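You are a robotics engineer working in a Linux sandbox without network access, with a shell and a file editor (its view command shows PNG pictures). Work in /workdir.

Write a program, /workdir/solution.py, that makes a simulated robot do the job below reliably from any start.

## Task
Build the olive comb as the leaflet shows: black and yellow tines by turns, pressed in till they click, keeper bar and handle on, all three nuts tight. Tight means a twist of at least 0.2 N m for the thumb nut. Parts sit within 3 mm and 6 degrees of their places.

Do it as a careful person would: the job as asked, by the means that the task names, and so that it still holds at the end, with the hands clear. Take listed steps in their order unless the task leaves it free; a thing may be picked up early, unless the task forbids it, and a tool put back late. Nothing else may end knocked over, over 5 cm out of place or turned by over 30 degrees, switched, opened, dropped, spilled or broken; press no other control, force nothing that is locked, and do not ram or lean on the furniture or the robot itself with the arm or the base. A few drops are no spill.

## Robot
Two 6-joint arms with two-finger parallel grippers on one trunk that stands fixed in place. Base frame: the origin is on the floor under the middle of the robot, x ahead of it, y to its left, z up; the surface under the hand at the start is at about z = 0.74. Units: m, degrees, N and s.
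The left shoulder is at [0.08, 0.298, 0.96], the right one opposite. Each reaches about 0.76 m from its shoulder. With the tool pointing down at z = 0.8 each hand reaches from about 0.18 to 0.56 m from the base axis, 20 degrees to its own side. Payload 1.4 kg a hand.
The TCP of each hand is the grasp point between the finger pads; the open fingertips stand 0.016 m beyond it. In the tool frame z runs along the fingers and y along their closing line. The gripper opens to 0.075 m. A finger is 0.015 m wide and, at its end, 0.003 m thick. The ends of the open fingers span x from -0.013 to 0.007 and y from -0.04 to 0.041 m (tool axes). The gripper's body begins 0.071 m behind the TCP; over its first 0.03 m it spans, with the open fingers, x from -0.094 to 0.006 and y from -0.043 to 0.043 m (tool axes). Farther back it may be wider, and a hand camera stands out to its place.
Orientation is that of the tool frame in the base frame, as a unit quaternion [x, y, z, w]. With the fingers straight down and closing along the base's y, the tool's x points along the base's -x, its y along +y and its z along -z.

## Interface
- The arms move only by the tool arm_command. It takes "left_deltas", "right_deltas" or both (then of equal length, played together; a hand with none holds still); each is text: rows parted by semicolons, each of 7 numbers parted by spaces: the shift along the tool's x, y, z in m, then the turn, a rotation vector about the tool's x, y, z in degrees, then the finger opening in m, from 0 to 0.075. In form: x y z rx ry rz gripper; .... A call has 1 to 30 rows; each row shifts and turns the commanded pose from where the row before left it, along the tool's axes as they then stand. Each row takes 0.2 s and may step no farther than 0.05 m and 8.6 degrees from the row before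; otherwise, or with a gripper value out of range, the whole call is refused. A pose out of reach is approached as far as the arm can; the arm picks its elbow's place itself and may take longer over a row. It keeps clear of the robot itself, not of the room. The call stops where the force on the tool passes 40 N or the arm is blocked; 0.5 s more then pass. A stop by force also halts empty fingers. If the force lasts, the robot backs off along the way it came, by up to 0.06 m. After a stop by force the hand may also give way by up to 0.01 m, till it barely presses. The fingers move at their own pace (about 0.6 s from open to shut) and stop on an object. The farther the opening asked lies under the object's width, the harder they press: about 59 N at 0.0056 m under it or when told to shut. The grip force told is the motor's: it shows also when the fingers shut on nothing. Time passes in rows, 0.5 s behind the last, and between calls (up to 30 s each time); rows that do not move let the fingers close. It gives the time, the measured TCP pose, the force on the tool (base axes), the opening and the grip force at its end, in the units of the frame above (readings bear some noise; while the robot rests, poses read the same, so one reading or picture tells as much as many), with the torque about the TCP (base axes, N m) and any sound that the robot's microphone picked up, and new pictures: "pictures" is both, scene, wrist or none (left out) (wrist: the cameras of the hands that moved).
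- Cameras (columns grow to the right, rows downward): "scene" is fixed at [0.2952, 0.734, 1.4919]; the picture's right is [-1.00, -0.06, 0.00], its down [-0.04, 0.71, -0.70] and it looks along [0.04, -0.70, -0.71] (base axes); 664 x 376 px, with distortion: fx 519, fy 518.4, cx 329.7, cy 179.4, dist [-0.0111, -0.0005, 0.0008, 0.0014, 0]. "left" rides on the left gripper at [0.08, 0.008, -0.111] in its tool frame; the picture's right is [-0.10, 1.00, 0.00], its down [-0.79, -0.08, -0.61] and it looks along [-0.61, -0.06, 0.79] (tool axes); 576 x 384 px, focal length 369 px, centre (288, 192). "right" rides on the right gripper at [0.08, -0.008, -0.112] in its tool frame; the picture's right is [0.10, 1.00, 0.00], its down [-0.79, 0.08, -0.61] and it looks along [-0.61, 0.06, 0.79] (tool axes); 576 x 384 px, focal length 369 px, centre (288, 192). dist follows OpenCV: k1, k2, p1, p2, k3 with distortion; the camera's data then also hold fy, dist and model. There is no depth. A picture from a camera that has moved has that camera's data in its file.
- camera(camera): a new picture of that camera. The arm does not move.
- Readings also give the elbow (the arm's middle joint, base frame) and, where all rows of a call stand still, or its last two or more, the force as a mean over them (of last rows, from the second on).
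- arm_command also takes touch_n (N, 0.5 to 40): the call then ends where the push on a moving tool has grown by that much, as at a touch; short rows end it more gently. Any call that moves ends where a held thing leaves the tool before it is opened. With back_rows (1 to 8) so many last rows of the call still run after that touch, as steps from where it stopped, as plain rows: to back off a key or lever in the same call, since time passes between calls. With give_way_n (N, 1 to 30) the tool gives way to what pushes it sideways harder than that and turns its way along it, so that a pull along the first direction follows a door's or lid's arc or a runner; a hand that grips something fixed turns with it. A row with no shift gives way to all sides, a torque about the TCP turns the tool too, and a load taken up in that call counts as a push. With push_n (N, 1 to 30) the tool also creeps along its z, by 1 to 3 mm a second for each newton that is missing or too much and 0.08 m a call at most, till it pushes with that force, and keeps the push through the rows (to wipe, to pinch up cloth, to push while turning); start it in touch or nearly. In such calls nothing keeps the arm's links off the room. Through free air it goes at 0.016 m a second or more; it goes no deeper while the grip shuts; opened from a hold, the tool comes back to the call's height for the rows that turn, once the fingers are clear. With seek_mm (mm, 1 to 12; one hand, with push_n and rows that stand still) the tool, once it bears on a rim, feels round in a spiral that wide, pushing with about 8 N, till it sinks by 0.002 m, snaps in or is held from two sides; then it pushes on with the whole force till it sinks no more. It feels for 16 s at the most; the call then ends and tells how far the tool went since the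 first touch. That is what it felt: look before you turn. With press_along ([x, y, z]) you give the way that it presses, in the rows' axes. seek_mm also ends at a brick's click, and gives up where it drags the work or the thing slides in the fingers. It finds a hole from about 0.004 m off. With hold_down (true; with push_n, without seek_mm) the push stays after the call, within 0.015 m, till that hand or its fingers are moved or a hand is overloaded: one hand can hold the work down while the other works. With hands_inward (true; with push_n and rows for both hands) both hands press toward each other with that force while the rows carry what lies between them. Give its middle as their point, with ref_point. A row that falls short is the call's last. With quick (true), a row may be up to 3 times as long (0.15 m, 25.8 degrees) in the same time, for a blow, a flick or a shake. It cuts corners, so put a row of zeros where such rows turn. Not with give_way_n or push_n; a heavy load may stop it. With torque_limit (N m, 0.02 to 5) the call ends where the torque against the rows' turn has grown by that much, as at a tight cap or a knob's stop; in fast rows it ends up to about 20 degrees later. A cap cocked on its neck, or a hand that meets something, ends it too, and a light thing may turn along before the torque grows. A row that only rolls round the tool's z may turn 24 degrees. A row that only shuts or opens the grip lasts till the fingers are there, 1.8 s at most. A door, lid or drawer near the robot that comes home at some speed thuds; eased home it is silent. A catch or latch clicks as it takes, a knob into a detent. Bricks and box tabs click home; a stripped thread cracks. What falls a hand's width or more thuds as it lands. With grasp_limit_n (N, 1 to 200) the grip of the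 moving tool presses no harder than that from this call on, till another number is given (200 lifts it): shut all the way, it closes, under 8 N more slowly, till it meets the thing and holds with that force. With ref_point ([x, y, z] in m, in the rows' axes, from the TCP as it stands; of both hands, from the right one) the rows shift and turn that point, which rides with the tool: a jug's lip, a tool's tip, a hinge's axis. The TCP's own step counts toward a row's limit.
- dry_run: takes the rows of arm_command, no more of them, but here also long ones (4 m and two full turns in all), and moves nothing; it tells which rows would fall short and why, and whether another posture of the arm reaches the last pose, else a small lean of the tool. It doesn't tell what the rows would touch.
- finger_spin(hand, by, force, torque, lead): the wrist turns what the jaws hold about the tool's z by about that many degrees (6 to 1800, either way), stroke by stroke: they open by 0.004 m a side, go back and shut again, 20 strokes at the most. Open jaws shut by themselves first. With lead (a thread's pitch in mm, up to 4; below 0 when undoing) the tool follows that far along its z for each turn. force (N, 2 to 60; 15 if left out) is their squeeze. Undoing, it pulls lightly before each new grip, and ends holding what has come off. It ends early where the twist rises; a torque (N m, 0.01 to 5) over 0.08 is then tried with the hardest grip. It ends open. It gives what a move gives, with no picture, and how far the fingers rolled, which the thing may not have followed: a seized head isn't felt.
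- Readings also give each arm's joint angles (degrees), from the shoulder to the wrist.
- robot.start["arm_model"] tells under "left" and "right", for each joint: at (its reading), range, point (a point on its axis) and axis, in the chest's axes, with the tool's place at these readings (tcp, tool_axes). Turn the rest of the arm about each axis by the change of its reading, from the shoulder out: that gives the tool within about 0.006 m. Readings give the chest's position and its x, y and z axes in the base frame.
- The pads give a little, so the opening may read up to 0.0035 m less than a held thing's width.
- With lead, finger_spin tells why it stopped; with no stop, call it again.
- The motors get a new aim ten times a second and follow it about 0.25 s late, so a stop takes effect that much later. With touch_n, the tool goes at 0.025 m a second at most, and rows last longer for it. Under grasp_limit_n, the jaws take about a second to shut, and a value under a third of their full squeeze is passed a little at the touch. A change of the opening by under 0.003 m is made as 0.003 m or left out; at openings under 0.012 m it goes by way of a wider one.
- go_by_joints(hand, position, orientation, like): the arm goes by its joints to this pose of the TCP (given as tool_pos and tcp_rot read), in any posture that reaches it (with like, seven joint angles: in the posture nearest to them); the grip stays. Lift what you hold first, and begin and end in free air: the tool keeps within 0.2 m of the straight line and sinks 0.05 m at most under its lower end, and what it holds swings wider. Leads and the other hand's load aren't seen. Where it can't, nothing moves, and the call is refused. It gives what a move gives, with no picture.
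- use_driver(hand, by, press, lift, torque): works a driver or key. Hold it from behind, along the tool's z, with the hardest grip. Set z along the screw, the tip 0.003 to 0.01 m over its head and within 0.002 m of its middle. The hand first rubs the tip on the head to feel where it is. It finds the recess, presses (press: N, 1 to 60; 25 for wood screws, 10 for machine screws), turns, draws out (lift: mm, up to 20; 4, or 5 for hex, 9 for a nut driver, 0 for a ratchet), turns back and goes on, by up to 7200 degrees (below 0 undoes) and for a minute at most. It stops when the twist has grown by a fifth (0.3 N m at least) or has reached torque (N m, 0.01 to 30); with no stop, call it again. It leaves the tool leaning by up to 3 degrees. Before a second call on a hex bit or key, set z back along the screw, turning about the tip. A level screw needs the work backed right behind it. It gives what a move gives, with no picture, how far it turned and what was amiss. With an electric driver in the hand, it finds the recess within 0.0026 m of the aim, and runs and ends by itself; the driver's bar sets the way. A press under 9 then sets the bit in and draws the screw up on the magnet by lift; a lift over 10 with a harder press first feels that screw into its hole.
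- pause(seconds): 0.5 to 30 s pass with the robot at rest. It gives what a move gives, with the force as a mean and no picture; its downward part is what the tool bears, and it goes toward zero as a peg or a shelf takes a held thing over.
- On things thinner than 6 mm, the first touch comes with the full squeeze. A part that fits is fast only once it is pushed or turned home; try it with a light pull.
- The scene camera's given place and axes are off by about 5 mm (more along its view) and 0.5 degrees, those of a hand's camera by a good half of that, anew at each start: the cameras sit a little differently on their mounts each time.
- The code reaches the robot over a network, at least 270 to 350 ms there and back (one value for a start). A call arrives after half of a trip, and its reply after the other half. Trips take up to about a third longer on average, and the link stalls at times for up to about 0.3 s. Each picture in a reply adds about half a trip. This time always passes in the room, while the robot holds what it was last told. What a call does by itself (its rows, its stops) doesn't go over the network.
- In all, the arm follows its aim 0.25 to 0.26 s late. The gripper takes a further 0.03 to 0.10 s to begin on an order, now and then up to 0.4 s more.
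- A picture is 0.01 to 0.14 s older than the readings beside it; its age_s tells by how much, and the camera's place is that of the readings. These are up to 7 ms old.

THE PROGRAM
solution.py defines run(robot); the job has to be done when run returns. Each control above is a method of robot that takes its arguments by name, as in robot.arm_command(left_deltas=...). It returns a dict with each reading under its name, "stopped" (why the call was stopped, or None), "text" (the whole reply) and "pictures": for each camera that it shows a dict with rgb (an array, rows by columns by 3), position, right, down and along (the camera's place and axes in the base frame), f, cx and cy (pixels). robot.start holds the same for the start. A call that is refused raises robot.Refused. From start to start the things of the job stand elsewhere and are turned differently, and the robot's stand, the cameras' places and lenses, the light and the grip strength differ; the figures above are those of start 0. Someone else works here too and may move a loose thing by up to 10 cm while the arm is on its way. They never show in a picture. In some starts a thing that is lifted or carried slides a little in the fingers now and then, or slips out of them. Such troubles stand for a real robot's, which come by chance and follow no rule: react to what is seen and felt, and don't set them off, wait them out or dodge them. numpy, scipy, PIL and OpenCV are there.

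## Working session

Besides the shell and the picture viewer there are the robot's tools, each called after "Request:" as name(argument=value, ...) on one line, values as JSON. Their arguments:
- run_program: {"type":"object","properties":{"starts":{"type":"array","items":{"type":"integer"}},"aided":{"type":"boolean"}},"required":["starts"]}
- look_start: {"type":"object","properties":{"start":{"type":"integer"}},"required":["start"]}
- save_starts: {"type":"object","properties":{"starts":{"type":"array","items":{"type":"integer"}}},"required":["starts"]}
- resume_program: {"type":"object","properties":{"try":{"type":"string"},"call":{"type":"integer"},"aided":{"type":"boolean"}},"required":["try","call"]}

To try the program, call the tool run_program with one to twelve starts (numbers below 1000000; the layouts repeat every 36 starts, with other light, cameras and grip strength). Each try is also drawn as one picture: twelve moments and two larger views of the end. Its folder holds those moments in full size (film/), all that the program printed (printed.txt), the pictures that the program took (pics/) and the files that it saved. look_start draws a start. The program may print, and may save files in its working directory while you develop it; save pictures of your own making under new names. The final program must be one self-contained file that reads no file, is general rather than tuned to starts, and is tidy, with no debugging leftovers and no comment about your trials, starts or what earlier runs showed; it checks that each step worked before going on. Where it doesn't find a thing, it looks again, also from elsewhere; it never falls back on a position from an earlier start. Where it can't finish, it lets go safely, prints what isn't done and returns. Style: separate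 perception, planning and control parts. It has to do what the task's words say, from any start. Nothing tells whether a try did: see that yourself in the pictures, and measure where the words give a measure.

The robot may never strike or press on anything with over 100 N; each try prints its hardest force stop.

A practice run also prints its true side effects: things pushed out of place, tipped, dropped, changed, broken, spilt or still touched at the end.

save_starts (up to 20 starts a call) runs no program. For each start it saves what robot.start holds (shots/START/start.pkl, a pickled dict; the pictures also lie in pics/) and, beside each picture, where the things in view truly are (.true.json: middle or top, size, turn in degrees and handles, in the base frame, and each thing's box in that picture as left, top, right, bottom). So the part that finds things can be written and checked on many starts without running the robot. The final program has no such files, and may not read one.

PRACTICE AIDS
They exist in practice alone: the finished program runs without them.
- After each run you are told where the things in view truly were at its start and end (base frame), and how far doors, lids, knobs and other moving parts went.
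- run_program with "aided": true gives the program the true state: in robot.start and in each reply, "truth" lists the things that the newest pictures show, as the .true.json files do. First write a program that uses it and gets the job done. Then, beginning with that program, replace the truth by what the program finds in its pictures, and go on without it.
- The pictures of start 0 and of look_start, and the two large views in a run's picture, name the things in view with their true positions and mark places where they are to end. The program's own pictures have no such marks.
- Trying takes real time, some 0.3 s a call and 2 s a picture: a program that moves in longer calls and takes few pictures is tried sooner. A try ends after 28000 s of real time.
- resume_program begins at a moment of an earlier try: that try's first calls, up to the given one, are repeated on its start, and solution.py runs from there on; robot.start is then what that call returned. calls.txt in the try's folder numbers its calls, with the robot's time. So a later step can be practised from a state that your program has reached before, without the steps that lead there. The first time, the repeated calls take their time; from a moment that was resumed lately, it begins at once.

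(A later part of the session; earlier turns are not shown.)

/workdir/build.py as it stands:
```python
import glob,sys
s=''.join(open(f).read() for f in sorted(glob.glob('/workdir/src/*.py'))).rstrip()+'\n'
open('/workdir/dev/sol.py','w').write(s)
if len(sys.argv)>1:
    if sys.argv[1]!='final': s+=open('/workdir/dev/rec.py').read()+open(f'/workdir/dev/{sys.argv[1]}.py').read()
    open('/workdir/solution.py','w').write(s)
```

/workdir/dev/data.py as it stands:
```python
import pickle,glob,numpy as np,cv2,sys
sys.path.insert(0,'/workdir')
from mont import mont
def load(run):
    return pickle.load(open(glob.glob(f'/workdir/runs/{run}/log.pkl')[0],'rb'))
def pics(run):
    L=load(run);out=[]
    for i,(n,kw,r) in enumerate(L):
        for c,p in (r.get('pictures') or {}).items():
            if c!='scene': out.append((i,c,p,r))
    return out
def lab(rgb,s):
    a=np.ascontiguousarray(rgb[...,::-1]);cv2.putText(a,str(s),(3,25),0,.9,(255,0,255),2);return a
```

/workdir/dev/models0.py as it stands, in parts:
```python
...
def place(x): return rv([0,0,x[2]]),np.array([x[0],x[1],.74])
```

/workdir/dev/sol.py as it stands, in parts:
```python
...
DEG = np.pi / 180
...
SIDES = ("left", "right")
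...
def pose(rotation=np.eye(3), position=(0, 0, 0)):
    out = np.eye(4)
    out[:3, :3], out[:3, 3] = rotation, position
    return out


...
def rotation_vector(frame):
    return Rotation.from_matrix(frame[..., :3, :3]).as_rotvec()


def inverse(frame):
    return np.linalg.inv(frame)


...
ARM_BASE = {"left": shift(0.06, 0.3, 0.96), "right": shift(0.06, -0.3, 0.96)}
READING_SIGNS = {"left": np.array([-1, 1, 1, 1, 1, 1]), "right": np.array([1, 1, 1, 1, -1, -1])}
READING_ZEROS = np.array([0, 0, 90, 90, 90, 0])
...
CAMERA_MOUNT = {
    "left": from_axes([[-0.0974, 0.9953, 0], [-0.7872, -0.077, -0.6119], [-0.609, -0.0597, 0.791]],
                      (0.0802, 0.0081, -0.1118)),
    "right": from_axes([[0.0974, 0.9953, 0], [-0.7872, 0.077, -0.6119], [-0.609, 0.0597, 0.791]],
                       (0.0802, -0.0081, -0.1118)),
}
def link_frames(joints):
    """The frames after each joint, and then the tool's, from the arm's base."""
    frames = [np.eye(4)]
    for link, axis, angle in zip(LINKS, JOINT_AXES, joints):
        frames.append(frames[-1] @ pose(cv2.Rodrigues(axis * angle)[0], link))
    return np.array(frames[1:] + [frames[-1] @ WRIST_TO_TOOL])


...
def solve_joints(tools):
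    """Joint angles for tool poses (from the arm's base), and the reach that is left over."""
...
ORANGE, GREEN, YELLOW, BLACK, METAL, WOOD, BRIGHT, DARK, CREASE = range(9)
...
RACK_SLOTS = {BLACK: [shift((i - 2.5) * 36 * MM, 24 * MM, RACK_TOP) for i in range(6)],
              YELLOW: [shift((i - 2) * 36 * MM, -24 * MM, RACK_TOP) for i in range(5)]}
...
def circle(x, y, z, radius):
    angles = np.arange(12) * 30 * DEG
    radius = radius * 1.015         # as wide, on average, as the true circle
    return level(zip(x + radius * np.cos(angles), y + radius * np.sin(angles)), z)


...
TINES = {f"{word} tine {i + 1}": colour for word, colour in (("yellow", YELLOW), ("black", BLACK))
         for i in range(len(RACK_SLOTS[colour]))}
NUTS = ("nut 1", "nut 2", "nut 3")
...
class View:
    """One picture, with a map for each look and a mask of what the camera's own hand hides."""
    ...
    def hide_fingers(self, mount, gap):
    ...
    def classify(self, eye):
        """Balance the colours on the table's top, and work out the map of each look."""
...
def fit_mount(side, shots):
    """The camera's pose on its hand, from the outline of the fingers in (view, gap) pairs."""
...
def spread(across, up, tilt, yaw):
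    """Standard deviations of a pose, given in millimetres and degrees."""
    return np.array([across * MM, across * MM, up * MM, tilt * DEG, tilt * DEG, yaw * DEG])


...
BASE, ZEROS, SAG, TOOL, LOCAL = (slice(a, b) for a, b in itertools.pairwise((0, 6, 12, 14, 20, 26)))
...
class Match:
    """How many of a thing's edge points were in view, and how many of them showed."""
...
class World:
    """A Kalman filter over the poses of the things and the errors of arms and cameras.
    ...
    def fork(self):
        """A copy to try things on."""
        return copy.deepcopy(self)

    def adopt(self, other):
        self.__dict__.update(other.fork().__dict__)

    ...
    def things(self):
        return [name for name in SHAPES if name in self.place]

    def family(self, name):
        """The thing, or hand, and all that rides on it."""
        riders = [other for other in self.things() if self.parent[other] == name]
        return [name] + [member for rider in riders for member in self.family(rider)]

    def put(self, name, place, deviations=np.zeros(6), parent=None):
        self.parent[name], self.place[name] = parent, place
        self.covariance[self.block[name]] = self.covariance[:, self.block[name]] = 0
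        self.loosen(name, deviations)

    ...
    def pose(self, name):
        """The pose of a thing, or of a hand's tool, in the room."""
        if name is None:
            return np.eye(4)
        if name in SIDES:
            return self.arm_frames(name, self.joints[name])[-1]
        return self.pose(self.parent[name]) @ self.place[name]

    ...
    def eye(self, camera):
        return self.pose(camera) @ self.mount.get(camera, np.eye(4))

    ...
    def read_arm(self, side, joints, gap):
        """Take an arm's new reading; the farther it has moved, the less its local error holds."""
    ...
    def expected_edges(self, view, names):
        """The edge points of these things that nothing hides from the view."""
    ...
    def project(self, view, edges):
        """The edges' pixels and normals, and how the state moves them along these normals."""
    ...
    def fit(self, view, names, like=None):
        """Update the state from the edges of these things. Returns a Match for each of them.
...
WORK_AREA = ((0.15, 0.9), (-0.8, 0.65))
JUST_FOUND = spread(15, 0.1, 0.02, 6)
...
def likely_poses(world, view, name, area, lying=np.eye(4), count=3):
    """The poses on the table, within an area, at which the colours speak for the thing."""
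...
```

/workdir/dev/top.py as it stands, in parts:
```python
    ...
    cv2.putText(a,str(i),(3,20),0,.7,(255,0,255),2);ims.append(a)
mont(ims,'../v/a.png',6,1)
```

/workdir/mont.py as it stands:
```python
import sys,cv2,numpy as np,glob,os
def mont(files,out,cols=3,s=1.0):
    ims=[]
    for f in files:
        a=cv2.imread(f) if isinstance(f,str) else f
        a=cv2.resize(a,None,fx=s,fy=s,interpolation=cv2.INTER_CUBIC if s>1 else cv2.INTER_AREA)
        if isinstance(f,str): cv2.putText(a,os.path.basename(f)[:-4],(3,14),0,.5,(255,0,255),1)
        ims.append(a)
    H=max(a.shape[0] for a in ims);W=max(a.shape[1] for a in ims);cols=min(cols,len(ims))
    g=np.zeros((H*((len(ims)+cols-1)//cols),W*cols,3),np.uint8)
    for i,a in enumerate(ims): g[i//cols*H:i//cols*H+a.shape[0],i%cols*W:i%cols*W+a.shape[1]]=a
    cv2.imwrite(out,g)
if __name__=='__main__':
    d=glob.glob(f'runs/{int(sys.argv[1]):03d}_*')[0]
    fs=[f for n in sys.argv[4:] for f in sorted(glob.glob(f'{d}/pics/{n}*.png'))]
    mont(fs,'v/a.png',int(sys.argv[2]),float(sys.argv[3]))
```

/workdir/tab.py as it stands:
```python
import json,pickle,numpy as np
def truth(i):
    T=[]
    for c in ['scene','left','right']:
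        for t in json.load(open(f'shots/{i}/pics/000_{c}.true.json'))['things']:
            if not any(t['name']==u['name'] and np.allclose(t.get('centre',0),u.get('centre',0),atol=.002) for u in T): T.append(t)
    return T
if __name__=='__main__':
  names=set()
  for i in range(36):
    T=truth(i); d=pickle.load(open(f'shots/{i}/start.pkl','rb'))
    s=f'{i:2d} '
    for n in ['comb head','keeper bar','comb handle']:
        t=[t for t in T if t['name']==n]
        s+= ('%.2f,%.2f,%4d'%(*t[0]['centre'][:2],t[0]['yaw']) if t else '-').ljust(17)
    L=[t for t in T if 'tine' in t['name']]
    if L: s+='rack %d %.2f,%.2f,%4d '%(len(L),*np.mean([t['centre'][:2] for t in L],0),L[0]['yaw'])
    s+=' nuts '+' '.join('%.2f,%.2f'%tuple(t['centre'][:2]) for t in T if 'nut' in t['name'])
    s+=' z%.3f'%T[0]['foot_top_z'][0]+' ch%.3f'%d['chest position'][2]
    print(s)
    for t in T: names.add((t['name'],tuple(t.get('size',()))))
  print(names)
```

View /workdir/start0/pics/000_scene.png

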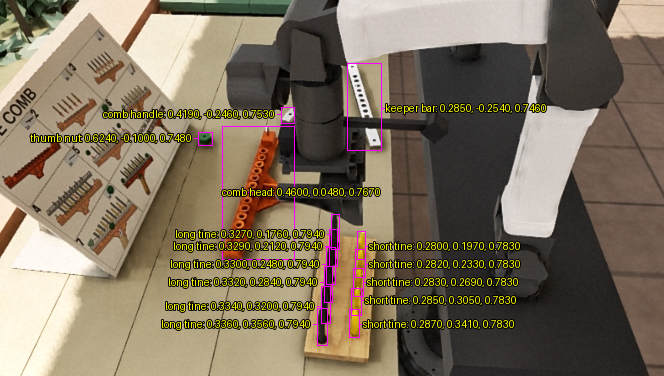

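```bash
cd /workdir && python tab.py 2>&1 | head -60; cat shots/0/pics/*scene*.true.json | head -c 2500
```

```text
 0 0.46,0.05, -94   0.28,-0.25, -79  0.42,-0.25, -25  rack 11 0.31,0.27, -93  nuts 0.62,-0.10 0.47,-0.41 z0.740 ch0.960
 1 0.48,-0.09, -83  0.29,-0.37, -92  0.35,-0.24,   2  rack 11 0.41,0.24, -60  nuts 0.61,-0.27 0.40,-0.41 z0.740 ch0.960
 2 0.48,-0.20,-165  0.33,-0.48, -82  0.48,-0.45,  27  rack 11 0.53,0.10,-103  nuts 0.62,-0.40 0.50,-0.61 z0.740 ch0.960
 3 0.61,0.00, -88   0.34,-0.24, 105  0.44,-0.07,  -9  rack 11 0.46,0.20,-107  nuts 0.64,-0.25 0.56,-0.32 z0.740 ch0.960
 4 0.55,-0.10, -92  0.36,-0.17, -99  0.45,-0.18,  -7  rack 11 0.45,0.22, -67  nuts 0.67,-0.32 0.55,-0.40 z0.740 ch0.960
 5 0.49,0.24,  94   0.32,-0.16, -83  0.46,-0.24,  -9  rack 11 0.30,0.21, -88  nuts 0.55,-0.23 0.64,-0.28 z0.740 ch0.960
 6 0.60,0.02,-175   0.40,-0.28, -90  0.51,-0.28,-135  rack 11 0.47,0.27,-112  nuts 0.55,-0.08 0.73,-0.32 z0.740 ch0.960
 7 0.60,0.14,-101   0.34,-0.21,  88  0.48,-0.06, 179  rack 12 0.45,0.21, -89  nuts 0.48,-0.30 z0.740 ch0.960
 8 0.62,0.05, -89   0.42,-0.12, -86  0.50,-0.20,  10  rack 11 0.45,0.26, -79  nuts 0.70,-0.26 0.59,-0.36 z0.740 ch0.960
 9 0.69,0.17,  90   0.43,-0.16, -89  0.55,-0.24, 178  rack 11 0.50,0.26, -55  nuts 0.67,-0.22 0.60,-0.17 z0.740 ch0.960
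10 0.62,0.12, -85   0.39,-0.12, -91  0.49,-0.22, 145  rack 11 0.45,0.24, -89  nuts 0.65,-0.15 0.62,-0.22 z0.740 ch0.960
11 0.42,-0.05,-100  0.24,-0.28,-103  0.34,-0.35, 169  rack 11 0.43,0.28,-119  nuts 0.51,-0.32 0.54,-0.40 z0.740 ch0.960
12 0.66,-0.10,  78  0.41,-0.28, -83  0.49,-0.36,   3  rack 11 0.44,0.18, -61  nuts 0.66,-0.31 0.54,-0.39 z0.740 ch0.960
13 0.55,-0.17, -86  0.31,-0.37, -74  0.39,-0.34,   0  rack 11 0.39,0.22,-101  nuts 0.45,-0.40 0.45,-0.30 z0.740 ch0.960
14 0.65,-0.11, -90  0.43,-0.47, -96  0.60,-0.42,  24  rack 11 0.48,0.07, -86  nuts 0.73,-0.41 0.69,-0.50 z0.740 ch0.960
15 0.60,0.05,  95   0.32,-0.20,  96  0.49,-0.28, -21  rack 11 0.43,0.28, -88  nuts 0.76,-0.23 0.58,-0.21 z0.740 ch0.960
16 0.55,-0.04,  83  0.34,-0.19, -68  0.44,-0.29,   0  rack 11 0.43,0.27, -68  nuts 0.52,-0.31 0.52,-0.43 z0.740 ch0.960
17 0.54,0.08, -93   0.27,-0.26, -90  0.40,-0.17, -21  rack 11 0.38,0.21, -70  nuts 0.53,-0.21 0.43,-0.35 z0.740 ch0.960
18 0.68,0.13,  95   0.42,-0.31,  92  0.60,-0.19,   3  rack 11 0.50,0.17,-124  nuts 0.53,-0.19 0.71,-0.31 z0.740 ch0.960
19 0.54,0.19, -95   0.29,-0.20, -86  0.53,-0.15,  -5  rack 11 0.32,0.27, -73  nuts 0.52,-0.33 0.40,-0.23 z0.740 ch0.960
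20 0.63,-0.02, -86  0.39,-0.30, -77  0.48,-0.20,  -6  rack 11 0.45,0.29,-109  nuts 0.60,-0.27 0.61,-0.33 z0.740 ch0.960
21 0.58,0.02,-108   0.33,-0.19,  92  0.40,-0.30,  -1  rack 11 0.39,0.18, -77  nuts 0.57,-0.30 0.54,-0.38 z0.740 ch0.960
22 0.61,-0.03,-103  0.34,-0.25, -91  0.44,-0.13, 144  rack 11 0.53,0.31, -79  nuts 0.58,-0.35 0.57,-0.42 z0.740 ch0.960
23 0.64,-0.00,  93  0.46,-0.26, -92  0.53,-0.27,   6  rack 11 0.46,0.18, -77  nuts 0.68,-0.23 0.67,-0.40 z0.740 ch0.960
24 0.59,-0.03, 161  0.45,-0.31, -68  0.61,-0.25, 169  rack 11 0.47,0.21, -72  nuts 0.73,-0.35 0.62,-0.38 z0.740 ch0.960
25 0.44,0.18, -96   0.27,-0.18,  96  0.42,-0.19, -37  rack 11 0.31,0.20, -91  nuts 0.52,-0.23 0.50,-0.33 z0.740 ch0.960
26 0.56,0.04, -92   0.36,-0.22,  84  0.50,-0.22,-127  rack 11 0.39,0.25, -79  nuts 0.69,-0.15 0.57,-0.34 z0.740 ch0.960
27 0.41,0.12, 176   0.24,-0.13, -78  0.33,-0.05,-174  rack 11 0.45,0.39,-111  nuts 0.56,-0.15 0.46,-0.13 z0.740 ch0.960
28 0.54,-0.01, -94  0.32,-0.22, -90  0.47,-0.28,-116  rack 11 0.49,0.32,-123  nuts 0.69,-0.26 0.61,-0.30 z0.740 ch0.960
29 0.56,0.10, -83   0.34,-0.17, -77  0.47,-0.28,  36  rack 11 0.37,0.35, -96  nuts 0.71,-0.20 0.57,-0.29 z0.740 ch0.960
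30 0.62,-0.01, -85  0.40,-0.35,-102  0.48,-0.24,  -2  rack 11 0.48,0.25, -94  nuts 0.73,-0.31 0.63,-0.22 z0.740 ch0.960
31 0.55,0.11,  97   0.38,-0.18,  85  0.56,-0.17,   6  rack 11 0.41,0.18, -86  nuts 0.68,-0.29 0.62,-0.25 z0.740 ch0.960
32 0.74,-0.06, -87  0.44,-0.35, -78  0.57,-0.18,  28  rack 11 0.50,0.16, -85  nuts 0.66,-0.29 0.67,-0.42 z0.740 ch0.960
33 0.62,0.22,  80   0.36,-0.14, -81  0.56,-0.06,  -9  rack 11 0.45,0.37, -82  nuts 0.51,-0.20 0.68,-0.21 z0.740 ch0.960
34 0.59,0.08,  92   0.34,-0.21, 102  0.46,-0.09, -12  rack 11 0.45,0.28, -89  nuts 0.61,-0.12 0.77,-0.21 z0.740 ch0.960
35 0.52,0.13, -89   0.32,-0.13,  95  0.39,-0.13,   4  rack 11 0.35,0.33, -79  nuts 0.45,-0.13 0.47,-0.22 z0.740 ch0.960
{('keeper bar', (0.32, 0.024, 0.012)), ('tine board', (0.224, 0.096, 0.016)), ('comb head', (0.32, 0.104, 0.053)), ('comb handle', (0.026, 0.184, 0.026)), ('thumb nut', (0.027, 0.027, 0.017)), ('long tine', (0.016, 0.016, 0.099)), ('short tine', (0.016, 0.016, 0.077))}
{"time_s": 0.0, "things": [{"name": "comb head", "centre": [0.46, 0.048, 0.767], "size": [0.32, 0.104, 0.053], "yaw": -94.0, "tilt": 0, "foot_top_z": [0.74, 0.793], "box": [222, 126, 294, 259]}, {"name": "keeper bar", "centre": [0.285, -0.254, 0.746], "size": [0.32, 0.024, 0.012], "yaw": -79.0, "tilt": 0, "foot_top_z": [0.74, 0.752], "box": [347, 63, 381, 150]}, {"name": "comb handle", "centre": [0.419, -0.246, 0.753], "size": [0.026, 0.184, 0.026], "yaw": -25.0, "tilt": 0, "foot_top_z": [0.74, 0.766], "box": [281, 107, 294, 123]}, {"name": "long tine", "centre": [0.336, 0.356, 0.794], "size": [0.016, 0.016, 0.099], "yaw": -93.0, "tilt": 0, "foot_top_z": [0.745, 0.844], "box": [317, 308, 327, 345]}, {"name": "long tine", "centre": [0.334, 0.32, 0.794], "size": [0.016, 0.016, 0.099], "yaw": -93.0, "tilt":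 0, "foot_top_z": [0.745, 0.844], "box": [321, 286, 330, 323]}, {"name": "long tine", "centre": [0.332, 0.284, 0.794], "size": [0.016, 0.016, 0.099], "yaw": -93.0, "tilt": 0, "foot_top_z": [0.745, 0.844], "box": [324, 266, 332, 302]}, {"name": "long tine", "centre": [0.33, 0.248, 0.794], "size": [0.016, 0.016, 0.099], "yaw": -93.0, "tilt": 0, "foot_top_z": [0.745, 0.844], "box": [326, 247, 335, 284]}, {"name": "long tine", "centre": [0.329, 0.212, 0.794], "size": [0.016, 0.016, 0.099], "yaw": -93.0, "tilt": 0, "foot_top_z": [0.745, 0.844], "box": [329, 229, 337, 266]}, {"name": "long tine", "centre": [0.327, 0.176, 0.794], "size": [0.016, 0.016, 0.099], "yaw": -93.0, "tilt": 0, "foot_top_z": [0.745, 0.844], "box": [331, 214, 339, 249]}, {"name": "short tine", "centre": [0.287, 0.341, 0.783], "size": [0.016, 0.016, 0.077], "yaw": -93.0, "tilt": 0, "foot_top_z": [0.745, 0.822], "box": [349, 309, 359, 337]}, {"name": "short tine", "centre": [0.285, 0.305, 0.783], "size": [0.016, 0.016, 0.077], "yaw": -93.0, "tilt": 0, "foot_top_z": [0.745, 0.822], "box": [351, 288, 361, 315]}, {"name": "short tine", "centre": [0.283, 0.269, 0.783], "size": [0.016, 0.016, 0.077], "yaw": -93.0, "tilt": 0, "foot_top_z": [0.745, 0.822], "box": [353, 268, 363, 296]}, {"name": "short tine", "centre": [0.282, 0.233, 0.783], "size": [0.016, 0.016, 0.077], "yaw": -93.0, "tilt": 0, "foot_top_z": [0.745, 0.822], "box": [355, 249, 365, 277]}, {"name": "short tine", "centre": [0.28, 0.197, 0.783], "size": [0.016, 0.016, 0.077], "yaw": -93.0, "tilt": 0, "foot_top_z": [0.745, 0.822], "box": [357, 231, 365, 259]}, {"name": "thumb nut", "centre": [0.624, -0.1, 0.748], "size": [0.027, 0.027, 0.
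```

```bash
cd /workdir/dev && export OMP_NUM_THREADS=1 && python ../build.py && cat > t1.py <<'E'
from data import *
from sol import *
np.set_printoptions(precision=3,suppress=True,linewidth=170)
L=load('005_start0')
r=L[10][2];print({k:v for k,v in r.items() if k not in('pictures','truth')})
for run in ('005_start0','005_start11'):
  L=load(run)
  for h in SIDES:
    D=[]
    for n,kw,r in L:
        q=(np.delete(r[h+'_joint angles'],2)-READING_ZEROS)*READING_SIGNS[h]*DEG
        T=pose(Rotation.from_quat(r[h+'_tcp_rot']).as_matrix(),r[h+'_tool_pos'])
        q2,_=solve_joints(inverse(ARM_BASE[h])@T)
        T2=ARM_BASE[h]@link_frames(q2)[-1]
        assert abs(T2-T).max()<1e-6,(T2-T)
        D.append((q2-q)/DEG)
    print(h,np.mean(D,0),np.std(D,0))
E
python t1.py; cat ../runs/006_start20/out.txt | cut -c1-170
```

```text
{'stopped': None, 'text': "time: 18.2\nleft_tool_pos: [0.3185, 0.307, 0.8908]\nleft_tcp_rot: [0.495, 0.869, 0.003, 0.003]\nleft_contact_force: [-6.1, 2.4, -2.6]\nleft_ft_torque: [-0.04, -0.09, -0.08]\nleft_finger_gap: 0.0751\nleft_gripper_force: 0.1\nleft_joint angles: [6.4, 5.6, 0.0, 119.5, 54.5, 90.2, -53.0]\nleft_elbow: [0.1051, 0.2949, 1.2231]\nright_tool_pos: [0.2493, -0.4998, 0.9685]\nright_tcp_rot: [0.379, 0.921, -0.035, 0.077]\nright_contact_force: [0.2, -1.2, -0.2]\nright_ft_torque: [0.01, 0.03, 0.01]\nright_finger_gap: 0.0751\nright_gripper_force: 0.1\nright_joint angles: [-46.3, 1.3, 0.0, 104.9, 64.1, 90.1, -1.6]\nright_elbow: [0.0781, -0.3191, 1.224]\nleft joints allow a turn about the tool's z of: [60.0, -180.0]\nchest position: [0.0001, -0.0002, 0.96]\nchest axes: [[1.0, 0.0, 0.0], [0.0, 1.0, 0.0], [0.0, 0.0, 1.0]]", 'time': 18.2, 'left_tool_pos': [0.3185, 0.307, 0.8908], 'left_tcp_rot': [0.495, 0.869, 0.003, 0.003], 'left_contact_force':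 [-6.1, 2.4, -2.6], 'left_ft_torque': [-0.04, -0.09, -0.08], 'left_finger_gap': 0.0751, 'left_gripper_force': 0.1, 'left_joint angles': [6.4, 5.6, 0.0, 119.5, 54.5, 90.2, -53.0], 'left_elbow': [0.1051, 0.2949, 1.2231], 'right_tool_pos': [0.2493, -0.4998, 0.9685], 'right_tcp_rot': [0.379, 0.921, -0.035, 0.077], 'right_contact_force': [0.2, -1.2, -0.2], 'right_ft_torque': [0.01, 0.03, 0.01], 'right_finger_gap': 0.0751, 'right_gripper_force': 0.1, 'right_joint angles': [-46.3, 1.3, 0.0, 104.9, 64.1, 90.1, -1.6], 'right_elbow': [0.0781, -0.3191, 1.224], "left joints allow a turn about the tool's z of": [60.0, -180.0], 'chest position': [0.0001, -0.0002, 0.96], 'chest axes': [[1.0, 0.0, 0.0], [0.0, 1.0, 0.0], [0.0, 0.0, 1.0]]}
left [ 0.014 -0.014  0.067 -0.056  0.032 -0.039] [0.039 0.052 0.077 0.064 0.053 0.079]
right [ 0.022 -0.002  0.053 -0.054 -0.004 -0.036] [0.048 0.075 0.121 0.093 0.055 0.061]
left [ 0.007  0.019 -0.02   0.045  0.042 -0.011] [0.027 0.046 0.061 0.073 0.041 0.051]
right [-0.004  0.024 -0.011  0.021  0.003  0.012] [0.033 0.057 0.065 0.054 0.038 0.051]
right [0.42, -0.3, 0.85] arrive [-1.7 -0.8 -0.3] [ 0.     -0.1403  0.249   0.0913 -0.3     0.1   ] 2.5 [-2.1, -0.1, 1.7]
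 from 1 [-1.2  2.1 -2.6] [ 0.2     0.5597 -0.151   0.1913  0.3    -0.    ] 2.6 [1.1, -0.1, -0.3]
   rest [-1.2  2.2 -2.6] [ 0.2     0.5597 -0.151   0.1913  0.4    -0.    ] 1.2 [1.9, 0.4, -0.2]
   dith [-0.8  0.8  0. ] [ 0.1    -0.0403  0.149  -0.0087 -0.1    -0.1   ] 4.0 [-0.6, -0.1, 0.1]
 from -1 [-0.7 -1.3  1.4] [ 0.     -0.5403  0.449  -0.2087 -0.5    -0.2   ] 2.6 [-2.9, -0.4, 0.0]
   rest [-0.7 -1.4  1.4] [ 0.     -0.5403  0.449  -0.2087 -0.5    -0.2   ] 1.2 [-2.7, 0.6, -0.4]
   dith [-0.2  0.3 -0.3] [ 0.     -0.0403  0.149  -0.1087 -0.     -0.    ] 4.0 [-6.6, -0.5, -1.7]
right [0.58, -0.2, 0.85] arrive [-2.5  1.5  3.2] [ 0.2321 -0.5059  0.0891  0.7132 -0.0161  0.0382] 2.4 [-11.1, -2.4, -0.6]
 from 1 [-2.2  1.4 -5.1] [ 0.2321  0.6941 -0.2109  0.4132  0.2839  0.5382] 2.6 [0.8, 0.9, -1.6]
   rest [-2.3  1.6 -5.2] [ 0.2321  0.6941 -0.2109  0.4132  0.1839  0.4382] 1.2 [0.8, 0.6, -0.2]
   dith [-0.8 -0.1 -1.1] [-0.0679 -0.1059  0.4891 -0.3868  0.1839  0.0382] 4.0 [-1.9, 0.6, 0.2]
 from -1 [-0.  -1.9  3.5] [-0.1679 -0.7059  0.4891 -0.1868 -0.1161 -0.1618] 2.6 [0.8, 0.3, 1.9]
   rest [-0.  -1.9  3.5] [-0.1679 -0.7059  0.4891 -0.1868 -0.1161 -0.1618] 1.2 [-1.1, -0.2, 0.4]
   dith [-0.8 -0.4 -1.2] [-0.0679 -0.0059  0.1891 -0.0868 -0.0161 -0.0618] 4.0 [2.6, 1.0, 0.5]
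right [0.3, -0.2, 0.85] arrive [ 0.7 -0.2  0.1] [ 0.0592  0.0075 -0.0133 -0.1942 -0.1     0.2408] 3.8 [5.1, 1.5, -0.8]
 from 1 [-1.6  0.6 -0.8] [0.2592 0.1075 0.1867 0.0058 0.2    0.3408] 2.6 [1.2, -0.6, -4.6]
   rest [-1.5  0.1 -1.1] [0.0592 0.1075 0.1867 0.0058 0.2    0.4408] 1.2 [0.8, 0.2, -1.3]
   dith [-1.1 -0.8  0.4] [-0.1408 -0.1925  0.0867  0.2058  0.1     0.1408] 4.0 [0.5, 0.2, -0.3]
 from -1 [ 0.3 -1.8  0. ] [-0.2408 -0.1925  0.2867 -0.1942 -0.3    -0.3592] 2.6 [-1.6, -0.8, 0.0]
   rest [ 0.3 -1.8  0. ] [-0.2408 -0.1925  0.2867 -0.1942 -0.3    -0.3592] 1.2 [-1.9, -0.4, 0.2]
   dith [-0.8 -0.7 -0.1] [-0.1408 -0.0925  0.1867  0.0058  0.1     0.1408] 4.0 [-2.3, -0.5, 0.4]
left [0.42, 0.3, 0.9] arrive [-2.1  0.4 -0.2] [ 0.1    -0.2042  0.3399  0.0643 -0.1    -0.3   ] 3.8 [-6.7, -0.3, -0.4]
 from 1 [-0.3  1.  -1.8] [ 0.2     0.1958  0.2399 -0.2357  0.1     0.1   ] 2.6 [3.2, -0.3, 0.8]
   rest [-0.4  1.1 -1.9] [ 0.2     0.1958  0.2399 -0.1357  0.1     0.1   ] 1.2 [2.2, 1.0, 0.1]
   dith [-0.4 -1.2 -0.3] [-0.1     0.0958 -0.0601  0.1643 -0.2     0.    ] 4.0 [-3.6, 0.2, -0.9]
 from -1 [-0.2 -1.5  1. ] [-0.1    -0.4042  0.3399 -0.2357 -0.3    -0.4   ] 2.6 [-2.1, 0.6, -1.1]
   rest [-0.1 -1.5  1. ] [-0.1    -0.4042  0.3399 -0.2357 -0.3    -0.4   ] 1.2 [-2.3, 0.0, -0.6]
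   dith [-0.5 -1.  -0.6] [-0.1    -0.0042  0.1399 -0.1357 -0.1     0.    ] 4.0 [-1.3, -0.7, -0.2]
left [0.55, 0.2, 0.9] arrive [-2.7 -0.2  0.5] [-0.1135 -0.3906  0.5009  0.079   0.0568 -0.1607] 2.8 [-4.2, 1.0, -0.2]
 from 1 [-0.9  0.5 -3.3] [-0.0135  0.3094  0.0009  0.179   0.1568  0.3393] 2.6 [0.8, -0.5, -0.1]
   rest [-0.9  0.5 -3.2] [-0.0135  0.3094  0.0009  0.179   0.1568  0.3393] 1.2 [2.0, 0.4, 0.1]
   dith [-2.  -0.2 -0.4] [-0.0135 -0.1906  0.4009  0.079  -0.0432 -0.0607] 4.0 [-1.9, 0.3, -0.5]
 from -1 [-1.4 -2.2  1.6] [-0.2135 -0.4906  0.4009 -0.121  -0.2432 -0.3607] 2.6 [-3.4, 1.7, 0.1]
   rest [-1.4 -2.2  1.6] [-0.2135 -0.4906  0.4009 -0.121  -0.2432 -0.3607] 1.2 [-1.7, 0.8, 0.2]
   dith [-0.8 -1.1 -1. ] [-0.0135  0.0094  0.1009  0.079  -0.2432  0.0393] 4.0 [-3.2, 1.0, -1.3]
time: 99.7
left_tool_pos: [0.3577, 0.0381, 0.8731]
left_tcp_rot: [0.38, 0.925, 0.01, -0.007]
left_contact_force: [0.4, 2.7, 1.0]
left_ft_torque: [-0.34, -0.04, 0.08]
left_finger_gap: 0.01
left_gripper
time: 101.7
left_tool_pos: [0.3551, 0.0291, 0.8717]
left_tcp_rot: [0.391, 0.921, -0.006, -0.005]
left_contact_force: [3.1, -3.7, 1.0]
left_ft_torque: [0.0, 0.1, -0.03]
left_finger_gap: 0.0102
left_gri
time: 105.1
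left_tool_pos: [0.3715, 0.0427, 0.8715]
left_tcp_rot: [0.364, 0.931, 0.018, 0.011]
left_contact_force: [2.7, 4.1, -0.5]
left_ft_torque: [-0.08, 0.57, 0.42]
left_finger_gap: 0.0102
left_gri
time: 108.5
left_tool_pos: [0.3628, 0.0321, 0.8712]
left_tcp_rot: [0.375, 0.927, 0.003, 0.006]
left_contact_force: [-2.1, 1.8, 0.7]
left_ft_torque: [0.0, -0.08, 0.07]
left_finger_gap: 0.0102
left_grip
```

```bash
cd /workdir/dev && export OMP_NUM_THREADS=1 && cat > viz.py <<'E'
import numpy as np,cv2
import sol as S
def overlay(w,v,names=None,s=2,lab=''):
    a=cv2.resize(np.clip(v.rgb,0,255).astype(np.uint8)[...,::-1],None,fx=s,fy=s,interpolation=cv2.INTER_CUBIC).copy()
    e=w.expected_edges(v,names or w.things())
    if len(e.points):
        p,_,_=w.project(v,e)
        for x in p: cv2.circle(a,tuple(int(c) for c in ((x+.5)*s-.5)*16),int(8*s),(255,0,255),-1,cv2.LINE_AA,4)
    cv2.putText(a,str(lab),(3,22),0,.7,(255,255,0),2)
    return a
E
cat > t_hand.py <<'E'
from data import *
from sol import *
from viz import overlay
import time
np.set_printoptions(precision=1,suppress=True,linewidth=170)
def rd(w,r):
    for h in SIDES:
        T=pose(Rotation.from_quat(r[h+'_tcp_rot']).as_matrix(),r[h+'_tool_pos'])
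        w.read_arm(h,solve_joints(inverse(ARM_BASE[h])@T)[0],r[h+'_finger_gap'])
def addrack(w,T):
    w.put('rack',T,JUST_FOUND)
    for c in (BLACK,YELLOW):
        for n,s in zip([n for n in TINES if TINES[n]==c],RACK_SLOTS[c]): w.put(n,s,spread(.2,.1,.5,0),parent='rack')
def tot(m): return sum(m.values(),Match())
run=sys.argv[1]
L=load(run);w=World(L[0][2]['pictures']['scene'])
for h in SIDES:
    t0=time.time()
    P=[(View(c,p),r[h+'_finger_gap']) for i,c,p,r in pics(run) if c==h]
    for sel in (P[:1],P[1:2],P[2:4],P[4:8]):
        M=fit_mount(h,sel);d=inverse(CAMERA_MOUNT[h])@M
        print(h,d[:3,3]*1e3,np.round(rotation_vector(d)/DEG*10,1),'%.1fs'%(time.time()-t0))
    w.mount[h]=M
r=L[2][2];rd(w,r)
v=View('scene',r['pictures']['scene']);v.classify(w.eye('scene'))
for name in ('head','rack','bar','handle'):
    addrack(w,np.eye(4)) if name=='rack' else w.put(name,np.eye(4))
    sc,P=likely_poses(w,v,name,WORK_AREA)[0];w.put(name,P,JUST_FOUND);print(name,sc,tot(w.fit(v,w.family(name))))
w.put('nut 1',np.eye(4))
for n,(sc,P) in zip(NUTS,likely_poses(w,v,'nut 1',WORK_AREA)): w.put(n,P,JUST_FOUND);print(n,sc,tot(w.fit(v,[n])))
ims=[]
for i,c,p,r in pics(run):
    if i<3: continue
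    t0=time.time()
    rd(w,r);v=View(c,p);v.hide_fingers(w.mount[c],w.gap[c]);v.classify(w.eye(c))
    e=w.expected_edges(v,w.things())
    if len(e.points)<10: continue
    _,_,sl=w.project(v,e);doubt=np.sqrt(((sl@w.covariance)*sl).sum(1))
    s=f'{i} {c} doubt {np.median(doubt):.1f} {doubt.max():.1f}'
    if np.median(doubt)>6:
        name='rack' if c=='left' else 'head'
        x,y=w.pose(name)[:2,3]
        for sc,P in likely_poses(w,v,name,((x-.08,x+.08),(y-.08,y+.08)),count=1):
            like=w.fork();like.place[name]=P
            for k in range(3):
                w2=w.fork();m=tot(w2.fit(v,w.family(name),like));like=w2;s+=' acq %.2f %d/%d'%(sc,m.shown,m.expected)
            w.adopt(w2)
    m=w.fit(v,w.things())
    for n in ('head','rack','bar','handle',*NUTS):
        k=sum([m[x] for x in w.family(n)],Match())
        if k.expected: s+=' %s %d/%d'%(n[:5],k.shown,k.expected)
    print(s,w.errors[c][ZEROS]/DEG,'%.1fs'%(time.time()-t0))
    ims.append(overlay(w,v,s=1,lab=i))
mont(ims[::4][:9],'../v/a.png',3,1)
E
python t_hand.py 005_start0
```

```text
left [-1.4  2.4  4.1] [ 0.5 -0.8 -0.3] 0.4s
left [-1.5  2.4  4.1] [ 0.6 -0.3 -0.1] 0.6s
left [-1.4  2.4  4.1] [ 0.4 -0.7 -0.2] 1.1s
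left [-1.3  2.5  4.1] [ 0.7 -1.2 -0.1] 2.2s
right [ 0.3 -1.  -5.3] [-0.1 -1.3 -1.1] 0.5s
right [ 0.3 -1.1 -5.4] [-0.6 -1.2 -1.6] 0.8s
right [ 0.4 -1.  -5.4] [-0.2 -1.7 -1.1] 1.5s
right [ 0.5 -1.  -5.4] [-0.3 -2.  -1. ] 2.9s
head 0.996087908744812 Match(expected=394, shown=294)
rack 0.4983103017012278 Match(expected=97, shown=3)
bar 1.0 Match(expected=139, shown=137)
handle 0.7391605973243713 Match(expected=62, shown=46)
nut 1 1.0 Match(expected=19, shown=18)
nut 2 0.9852883340790868 Match(expected=15, shown=13)
nut 3 0.9748272523283958 Match(expected=15, shown=13)
5 left doubt 26.2 40.3 head 41/151 [-0.1  0.2  0.   0.4  1.4 -1.1] 0.2s
8 left doubt 2.9 3.7 head 26/169 [-0.1  0.3 -0.   0.6  1.5 -1. ] 0.1s
11 left doubt 2.2 2.4 head 7/39 [-0.1  0.3 -0.   0.6  1.4 -1. ] 0.1s
14 left doubt 1.5 1.8 head 1/23 [-0.1  0.3  0.   0.6  1.4 -1. ] 0.1s
17 left doubt 12.7 24.5 head 0/14 rack 3/26 [-0.1  0.3  0.   0.8  1.4 -0.9] 0.1s
20 left doubt 2.4 2.9 head 39/206 [-0.1  0.2  0.   0.9  1.5 -0.8] 0.1s
23 left doubt 4.2 7.8 head 7/55 rack 1/191 [-0.1  0.2  0.1  1.1  1.4 -1. ] 0.2s
26 left doubt 2.9 3.7 head 51/296 rack 0/1 [-0.2  0.3  0.2  1.   1.3 -0.8] 0.1s
29 left doubt 4.3 7.0 rack 5/150 [-0.2  0.3  0.3  0.9  1.4 -0.7] 0.1s
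32 left doubt 2.9 4.7 head 27/395 bar 14/72 handl 0/2 nut 1 0/21 [-0.1  0.3  0.4  0.8  1.3 -0.9] 0.2s
35 left doubt 0.9 1.7 head 33/486 bar 1/7 handl 0/19 nut 1 0/19 [-0.1  0.2  0.4  0.7  1.3 -0.9] 0.2s
38 left doubt 2.2 3.2 head 129/513 handl 2/27 [-0.1  0.2 -0.1  1.2  1.3 -1.1] 0.2s
41 left doubt 1.3 2.2 head 65/571 handl 3/50 nut 1 0/21 nut 2 0/5 [-0.1  0.  -0.   1.2  1.2 -1.1] 0.2s
44 left doubt 1.2 2.2 head 67/518 handl 2/54 nut 1 0/19 nut 2 0/14 [-0.1  0.  -0.   1.2  1.2 -1. ] 0.2s
47 left doubt 1.2 2.2 head 36/482 handl 7/78 nut 1 0/20 nut 2 0/15 [-0.1  0.1 -0.1  1.2  1.2 -1. ] 0.2s
50 left doubt 1.5 2.0 head 156/629 [-0.1  0.1 -0.2  1.4  1.2 -1.1] 0.2s
53 left doubt 1.2 1.8 head 68/513 nut 1 0/18 [-0.1  0.1 -0.3  1.5  1.2 -1.1] 0.2s
56 left doubt 1.3 2.2 head 55/480 nut 1 1/22 [-0.1  0.1 -0.3  1.5  1.2 -1.1] 0.2s
61 right doubt 37.3 52.9 acq 0.89 519/581 acq 0.89 518/580 acq 0.89 522/581 head 524/585 handl 13/13 [ 0.2 -0.   0.  -1.4 -0.2  3. ] 0.7s
64 right doubt 2.5 4.7 head 484/510 nut 1 4/5 [ 0.1 -0.  -0.  -1.3 -0.   3. ] 0.2s
67 right doubt 0.8 1.9 head 520/539 nut 1 9/11 [ 0.2 -0.1 -0.1 -0.9  0.5  3. ] 0.2s
70 right doubt 2.6 3.6 head 513/553 [ 0.4 -0.1 -0.4 -1.   1.1  2.6] 0.2s
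73 right doubt 1.3 2.0 head 469/521 [ 0.3 -0.2 -0.4 -0.9  1.2  2.8] 0.2s
76 right doubt 2.3 3.3 head 503/531 [ 0.4 -0.3 -0.3 -1.   1.   2.6] 0.2s
79 right doubt 1.6 2.2 head 418/465 [ 0.3 -0.2 -0.2 -1.2  1.1  2.8] 0.2s
82 right doubt 2.6 4.1 head 47/66 bar 212/213 handl 46/89 [ 0.2 -0.3  0.1 -1.4  1.1  3. ] 0.1s
85 right doubt 1.4 1.8 head 152/191 bar 196/209 handl 59/94 [ 0.2 -0.2  0.  -1.3  1.   3. ] 0.2s
88 right doubt 0.9 1.2 head 124/154 bar 215/243 handl 61/98 [ 0.2 -0.1  0.1 -1.4  1.   3.1] 0.2s
91 right doubt 1.0 2.8 head 107/129 bar 282/283 handl 58/93 nut 3 4/6 [ 0.2 -0.1  0.  -1.4  0.9  3. ] 0.2s
94 right doubt 1.2 3.0 head 140/186 bar 226/226 handl 43/61 nut 1 7/7 nut 2 5/6 [ 0.2 -0.   0.  -1.2  0.7  3.1] 0.2s
97 right doubt 1.1 1.5 head 158/184 bar 260/260 handl 53/81 nut 1 10/15 nut 2 14/18 [ 0.2 -0.1  0.  -1.3  0.7  3.1] 0.2s
100 right doubt 2.0 2.4 bar 32/32 handl 62/100 nut 2 23/24 [ 0.1 -0.1  0.  -1.3  0.8  3.1] 0.1s
103 right doubt 1.3 1.7 bar 152/152 handl 89/140 nut 2 23/24 nut 3 24/24 [ 0.1  0.  -0.1 -1.2  0.7  3.2] 0.1s
106 right doubt 1.2 1.8 head 71/85 bar 184/184 handl 81/129 nut 1 17/19 nut 2 22/24 [ 0.1 -0.  -0.1 -1.3  0.7  3.2] 0.2s
109 right doubt 1.2 1.6 head 240/307 handl 56/64 nut 1 18/19 [ 0.1 -0.  -0.1 -1.3  0.6  3.2] 0.2s
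112 right doubt 1.0 1.9 head 222/286 handl 80/115 nut 1 18/19 nut 2 18/22 [ 0.1 -0.  -0.1 -1.3  0.6  3.2] 0.2s
115 right doubt 1.0 1.3 head 83/108 handl 52/64 nut 1 20/20 [ 0.1  0.  -0.1 -1.3  0.6  3.2] 0.1s
121 right doubt 1.8 2.0 nut 1 19/21 [ 0.1 -0.  -0.2 -1.3  0.5  3.2] 0.1s
124 right doubt 1.5 2.0 bar 207/207 handl 21/37 nut 2 8/11 [ 0.1 -0.1 -0.1 -1.3  0.5  3.3] 0.1s
131 right doubt 1.5 1.9 bar 64/64 handl 7/13 nut 2 17/17 nut 3 19/19 [ 0.1 -0.1 -0.1 -1.3  0.5  3.3] 0.1s
132 right doubt 0.3 0.5 bar 62/62 handl 7/13 nut 2 14/17 nut 3 15/19 [ 0.1 -0.2 -0.1 -1.3  0.5  3.3] 0.1s
133 right doubt 0.3 0.5 bar 63/63 handl 7/13 nut 2 15/17 nut 3 18/19 [ 0.1 -0.1 -0.1 -1.3  0.5  3.3] 0.1s
134 right doubt 0.3 0.5 bar 62/62 handl 8/13 nut 2 13/17 nut 3 16/19 [ 0.1 -0.1 -0.1 -1.3  0.5  3.3] 0.1s
```

```bash
cd /workdir && python - <<'E'
import pickle,numpy as np,cv2
from mont import mont
ims=[]
for i in range(36):
    d=pickle.load(open(f'shots/{i}/start.pkl','rb'));p=d['pictures']['scene']
    print(i,np.round(p['position'],2),int(p['f']),end=' | ' if i%4<3 else '\n')
    if i in (2,5,9,14,24,27,32,34,18): ims.append(np.ascontiguousarray(p['rgb'][...,::-1]))
mont(ims,'v/a.png',3,.9)
E
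```

```text
0 [0.3  0.73 1.49] 519 | 1 [-0.24  0.78  2.22] 519 | 2 [-0.03  0.57  2.01] 519 | 3 [ 0.34 -0.71  1.47] 359
4 [ 0.28 -0.61  1.68] 370 | 5 [ 0.04 -0.21  2.12] 519 | 6 [ 0.33 -0.56  1.71] 346 | 7 [-0.09  1.31  1.69] 519
8 [-0.08 -1.17  2.06] 519 | 9 [ 0.39 -0.53  1.61] 395 | 10 [ 0.23 -0.72  1.93] 519 | 11 [-0.27 -0.85  2.3 ] 519
12 [0.16 0.55 1.66] 365 | 13 [ 0.19 -0.83  1.46] 393 | 14 [ 0.52 -0.98  1.44] 368 | 15 [ 0.39 -0.79  1.39] 384
16 [-0.29 -0.86  2.3 ] 519 | 17 [-0.19 -0.52  1.94] 519 | 18 [0.4  0.54 1.59] 519 | 19 [-0.46 -1.03  1.98] 519
20 [0.14 0.54 1.72] 489 | 21 [ 0.09 -0.24  2.12] 519 | 22 [-0.15 -0.73  1.83] 506 | 23 [-0.05  0.86  1.52] 519
24 [0.32 0.44 1.69] 399 | 25 [ 0.13 -0.79  1.35] 433 | 26 [-0.11  0.94  1.57] 519 | 27 [ 0.12 -0.15  1.76] 375
28 [ 0.07 -0.07  1.88] 519 | 29 [0.05 1.17 1.54] 519 | 30 [ 0.22 -0.69  1.62] 335 | 31 [0.34 0.77 1.38] 519
32 [0.3  1.11 1.67] 519 | 33 [0.19 0.79 1.61] 519 | 34 [0.21 0.74 1.39] 513 | 35 [-0.22 -0.83  2.22] 519
```

View /workdir/v/a.png

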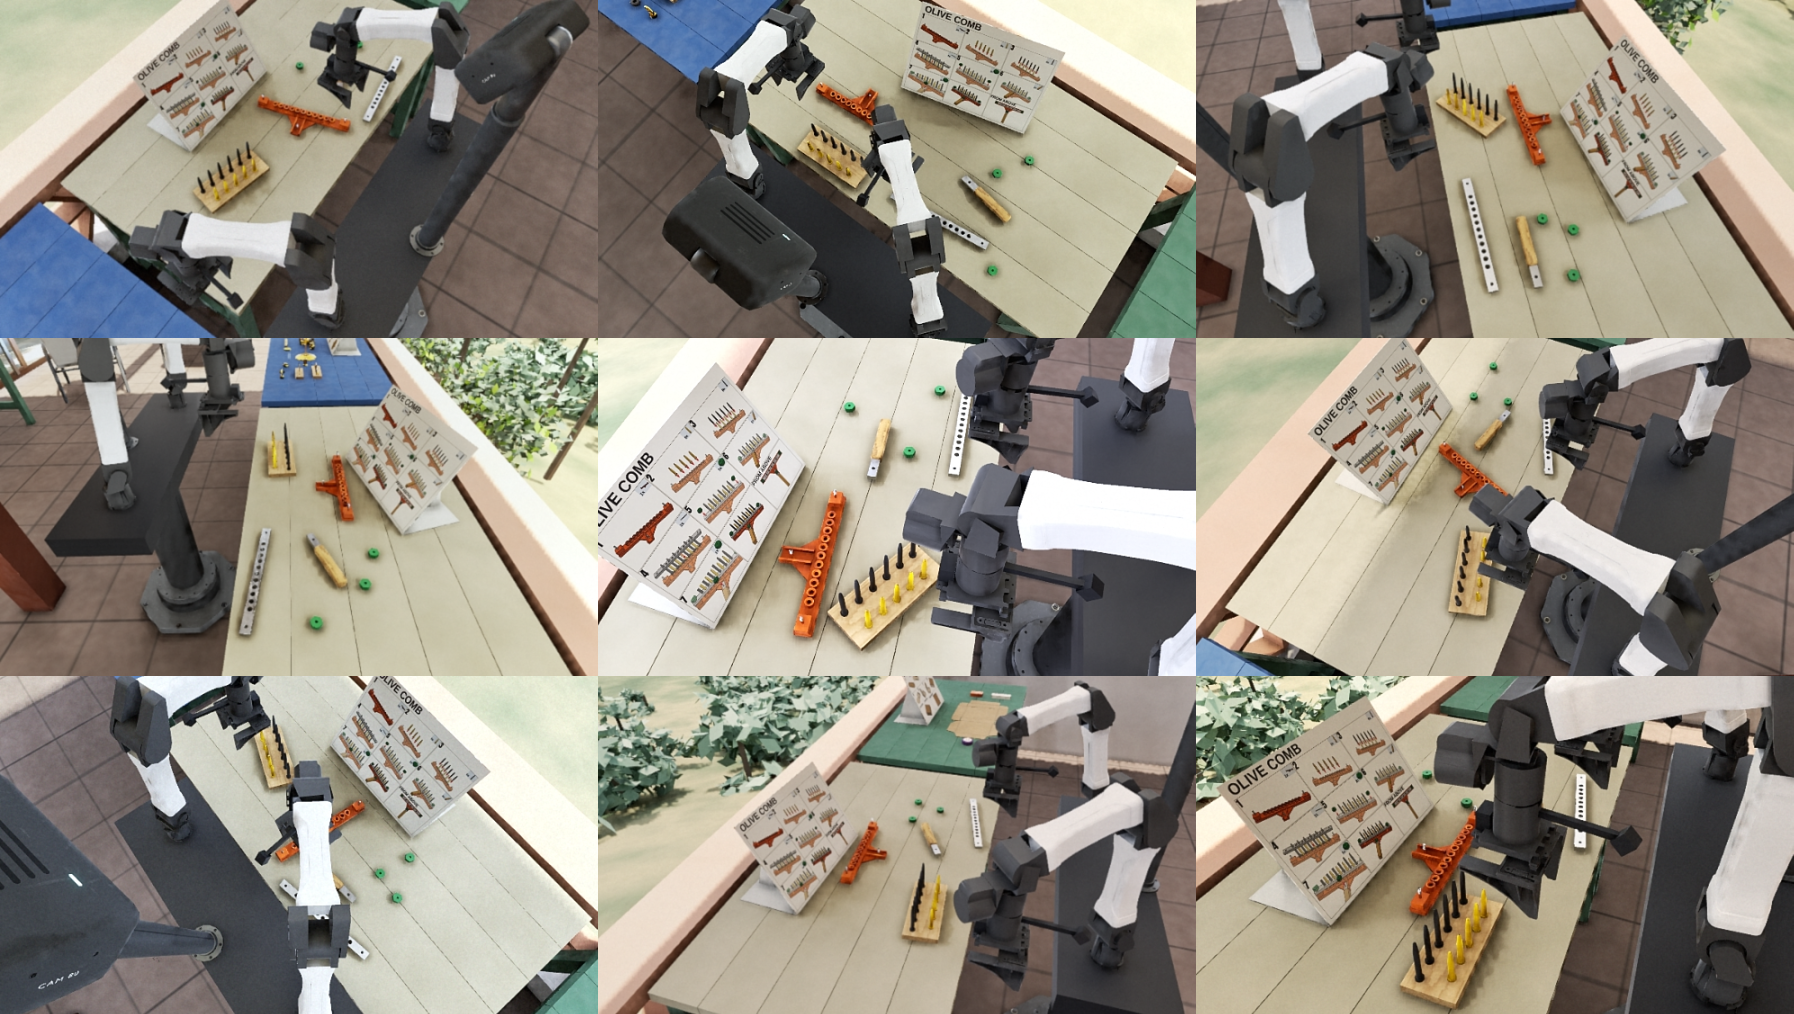

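```bash
cd /workdir && python - <<'E'
import pickle,numpy as np,cv2
from mont import mont
ims=[]
for i in (0,11,25):
    d=pickle.load(open(f'shots/{i}/start.pkl','rb'))
    for c in ('left','right'): ims.append(np.ascontiguousarray(d['pictures'][c]['rgb'][...,::-1]))
mont(ims,'v/a.png',3,.9)
E
```

```text
(no output)
```

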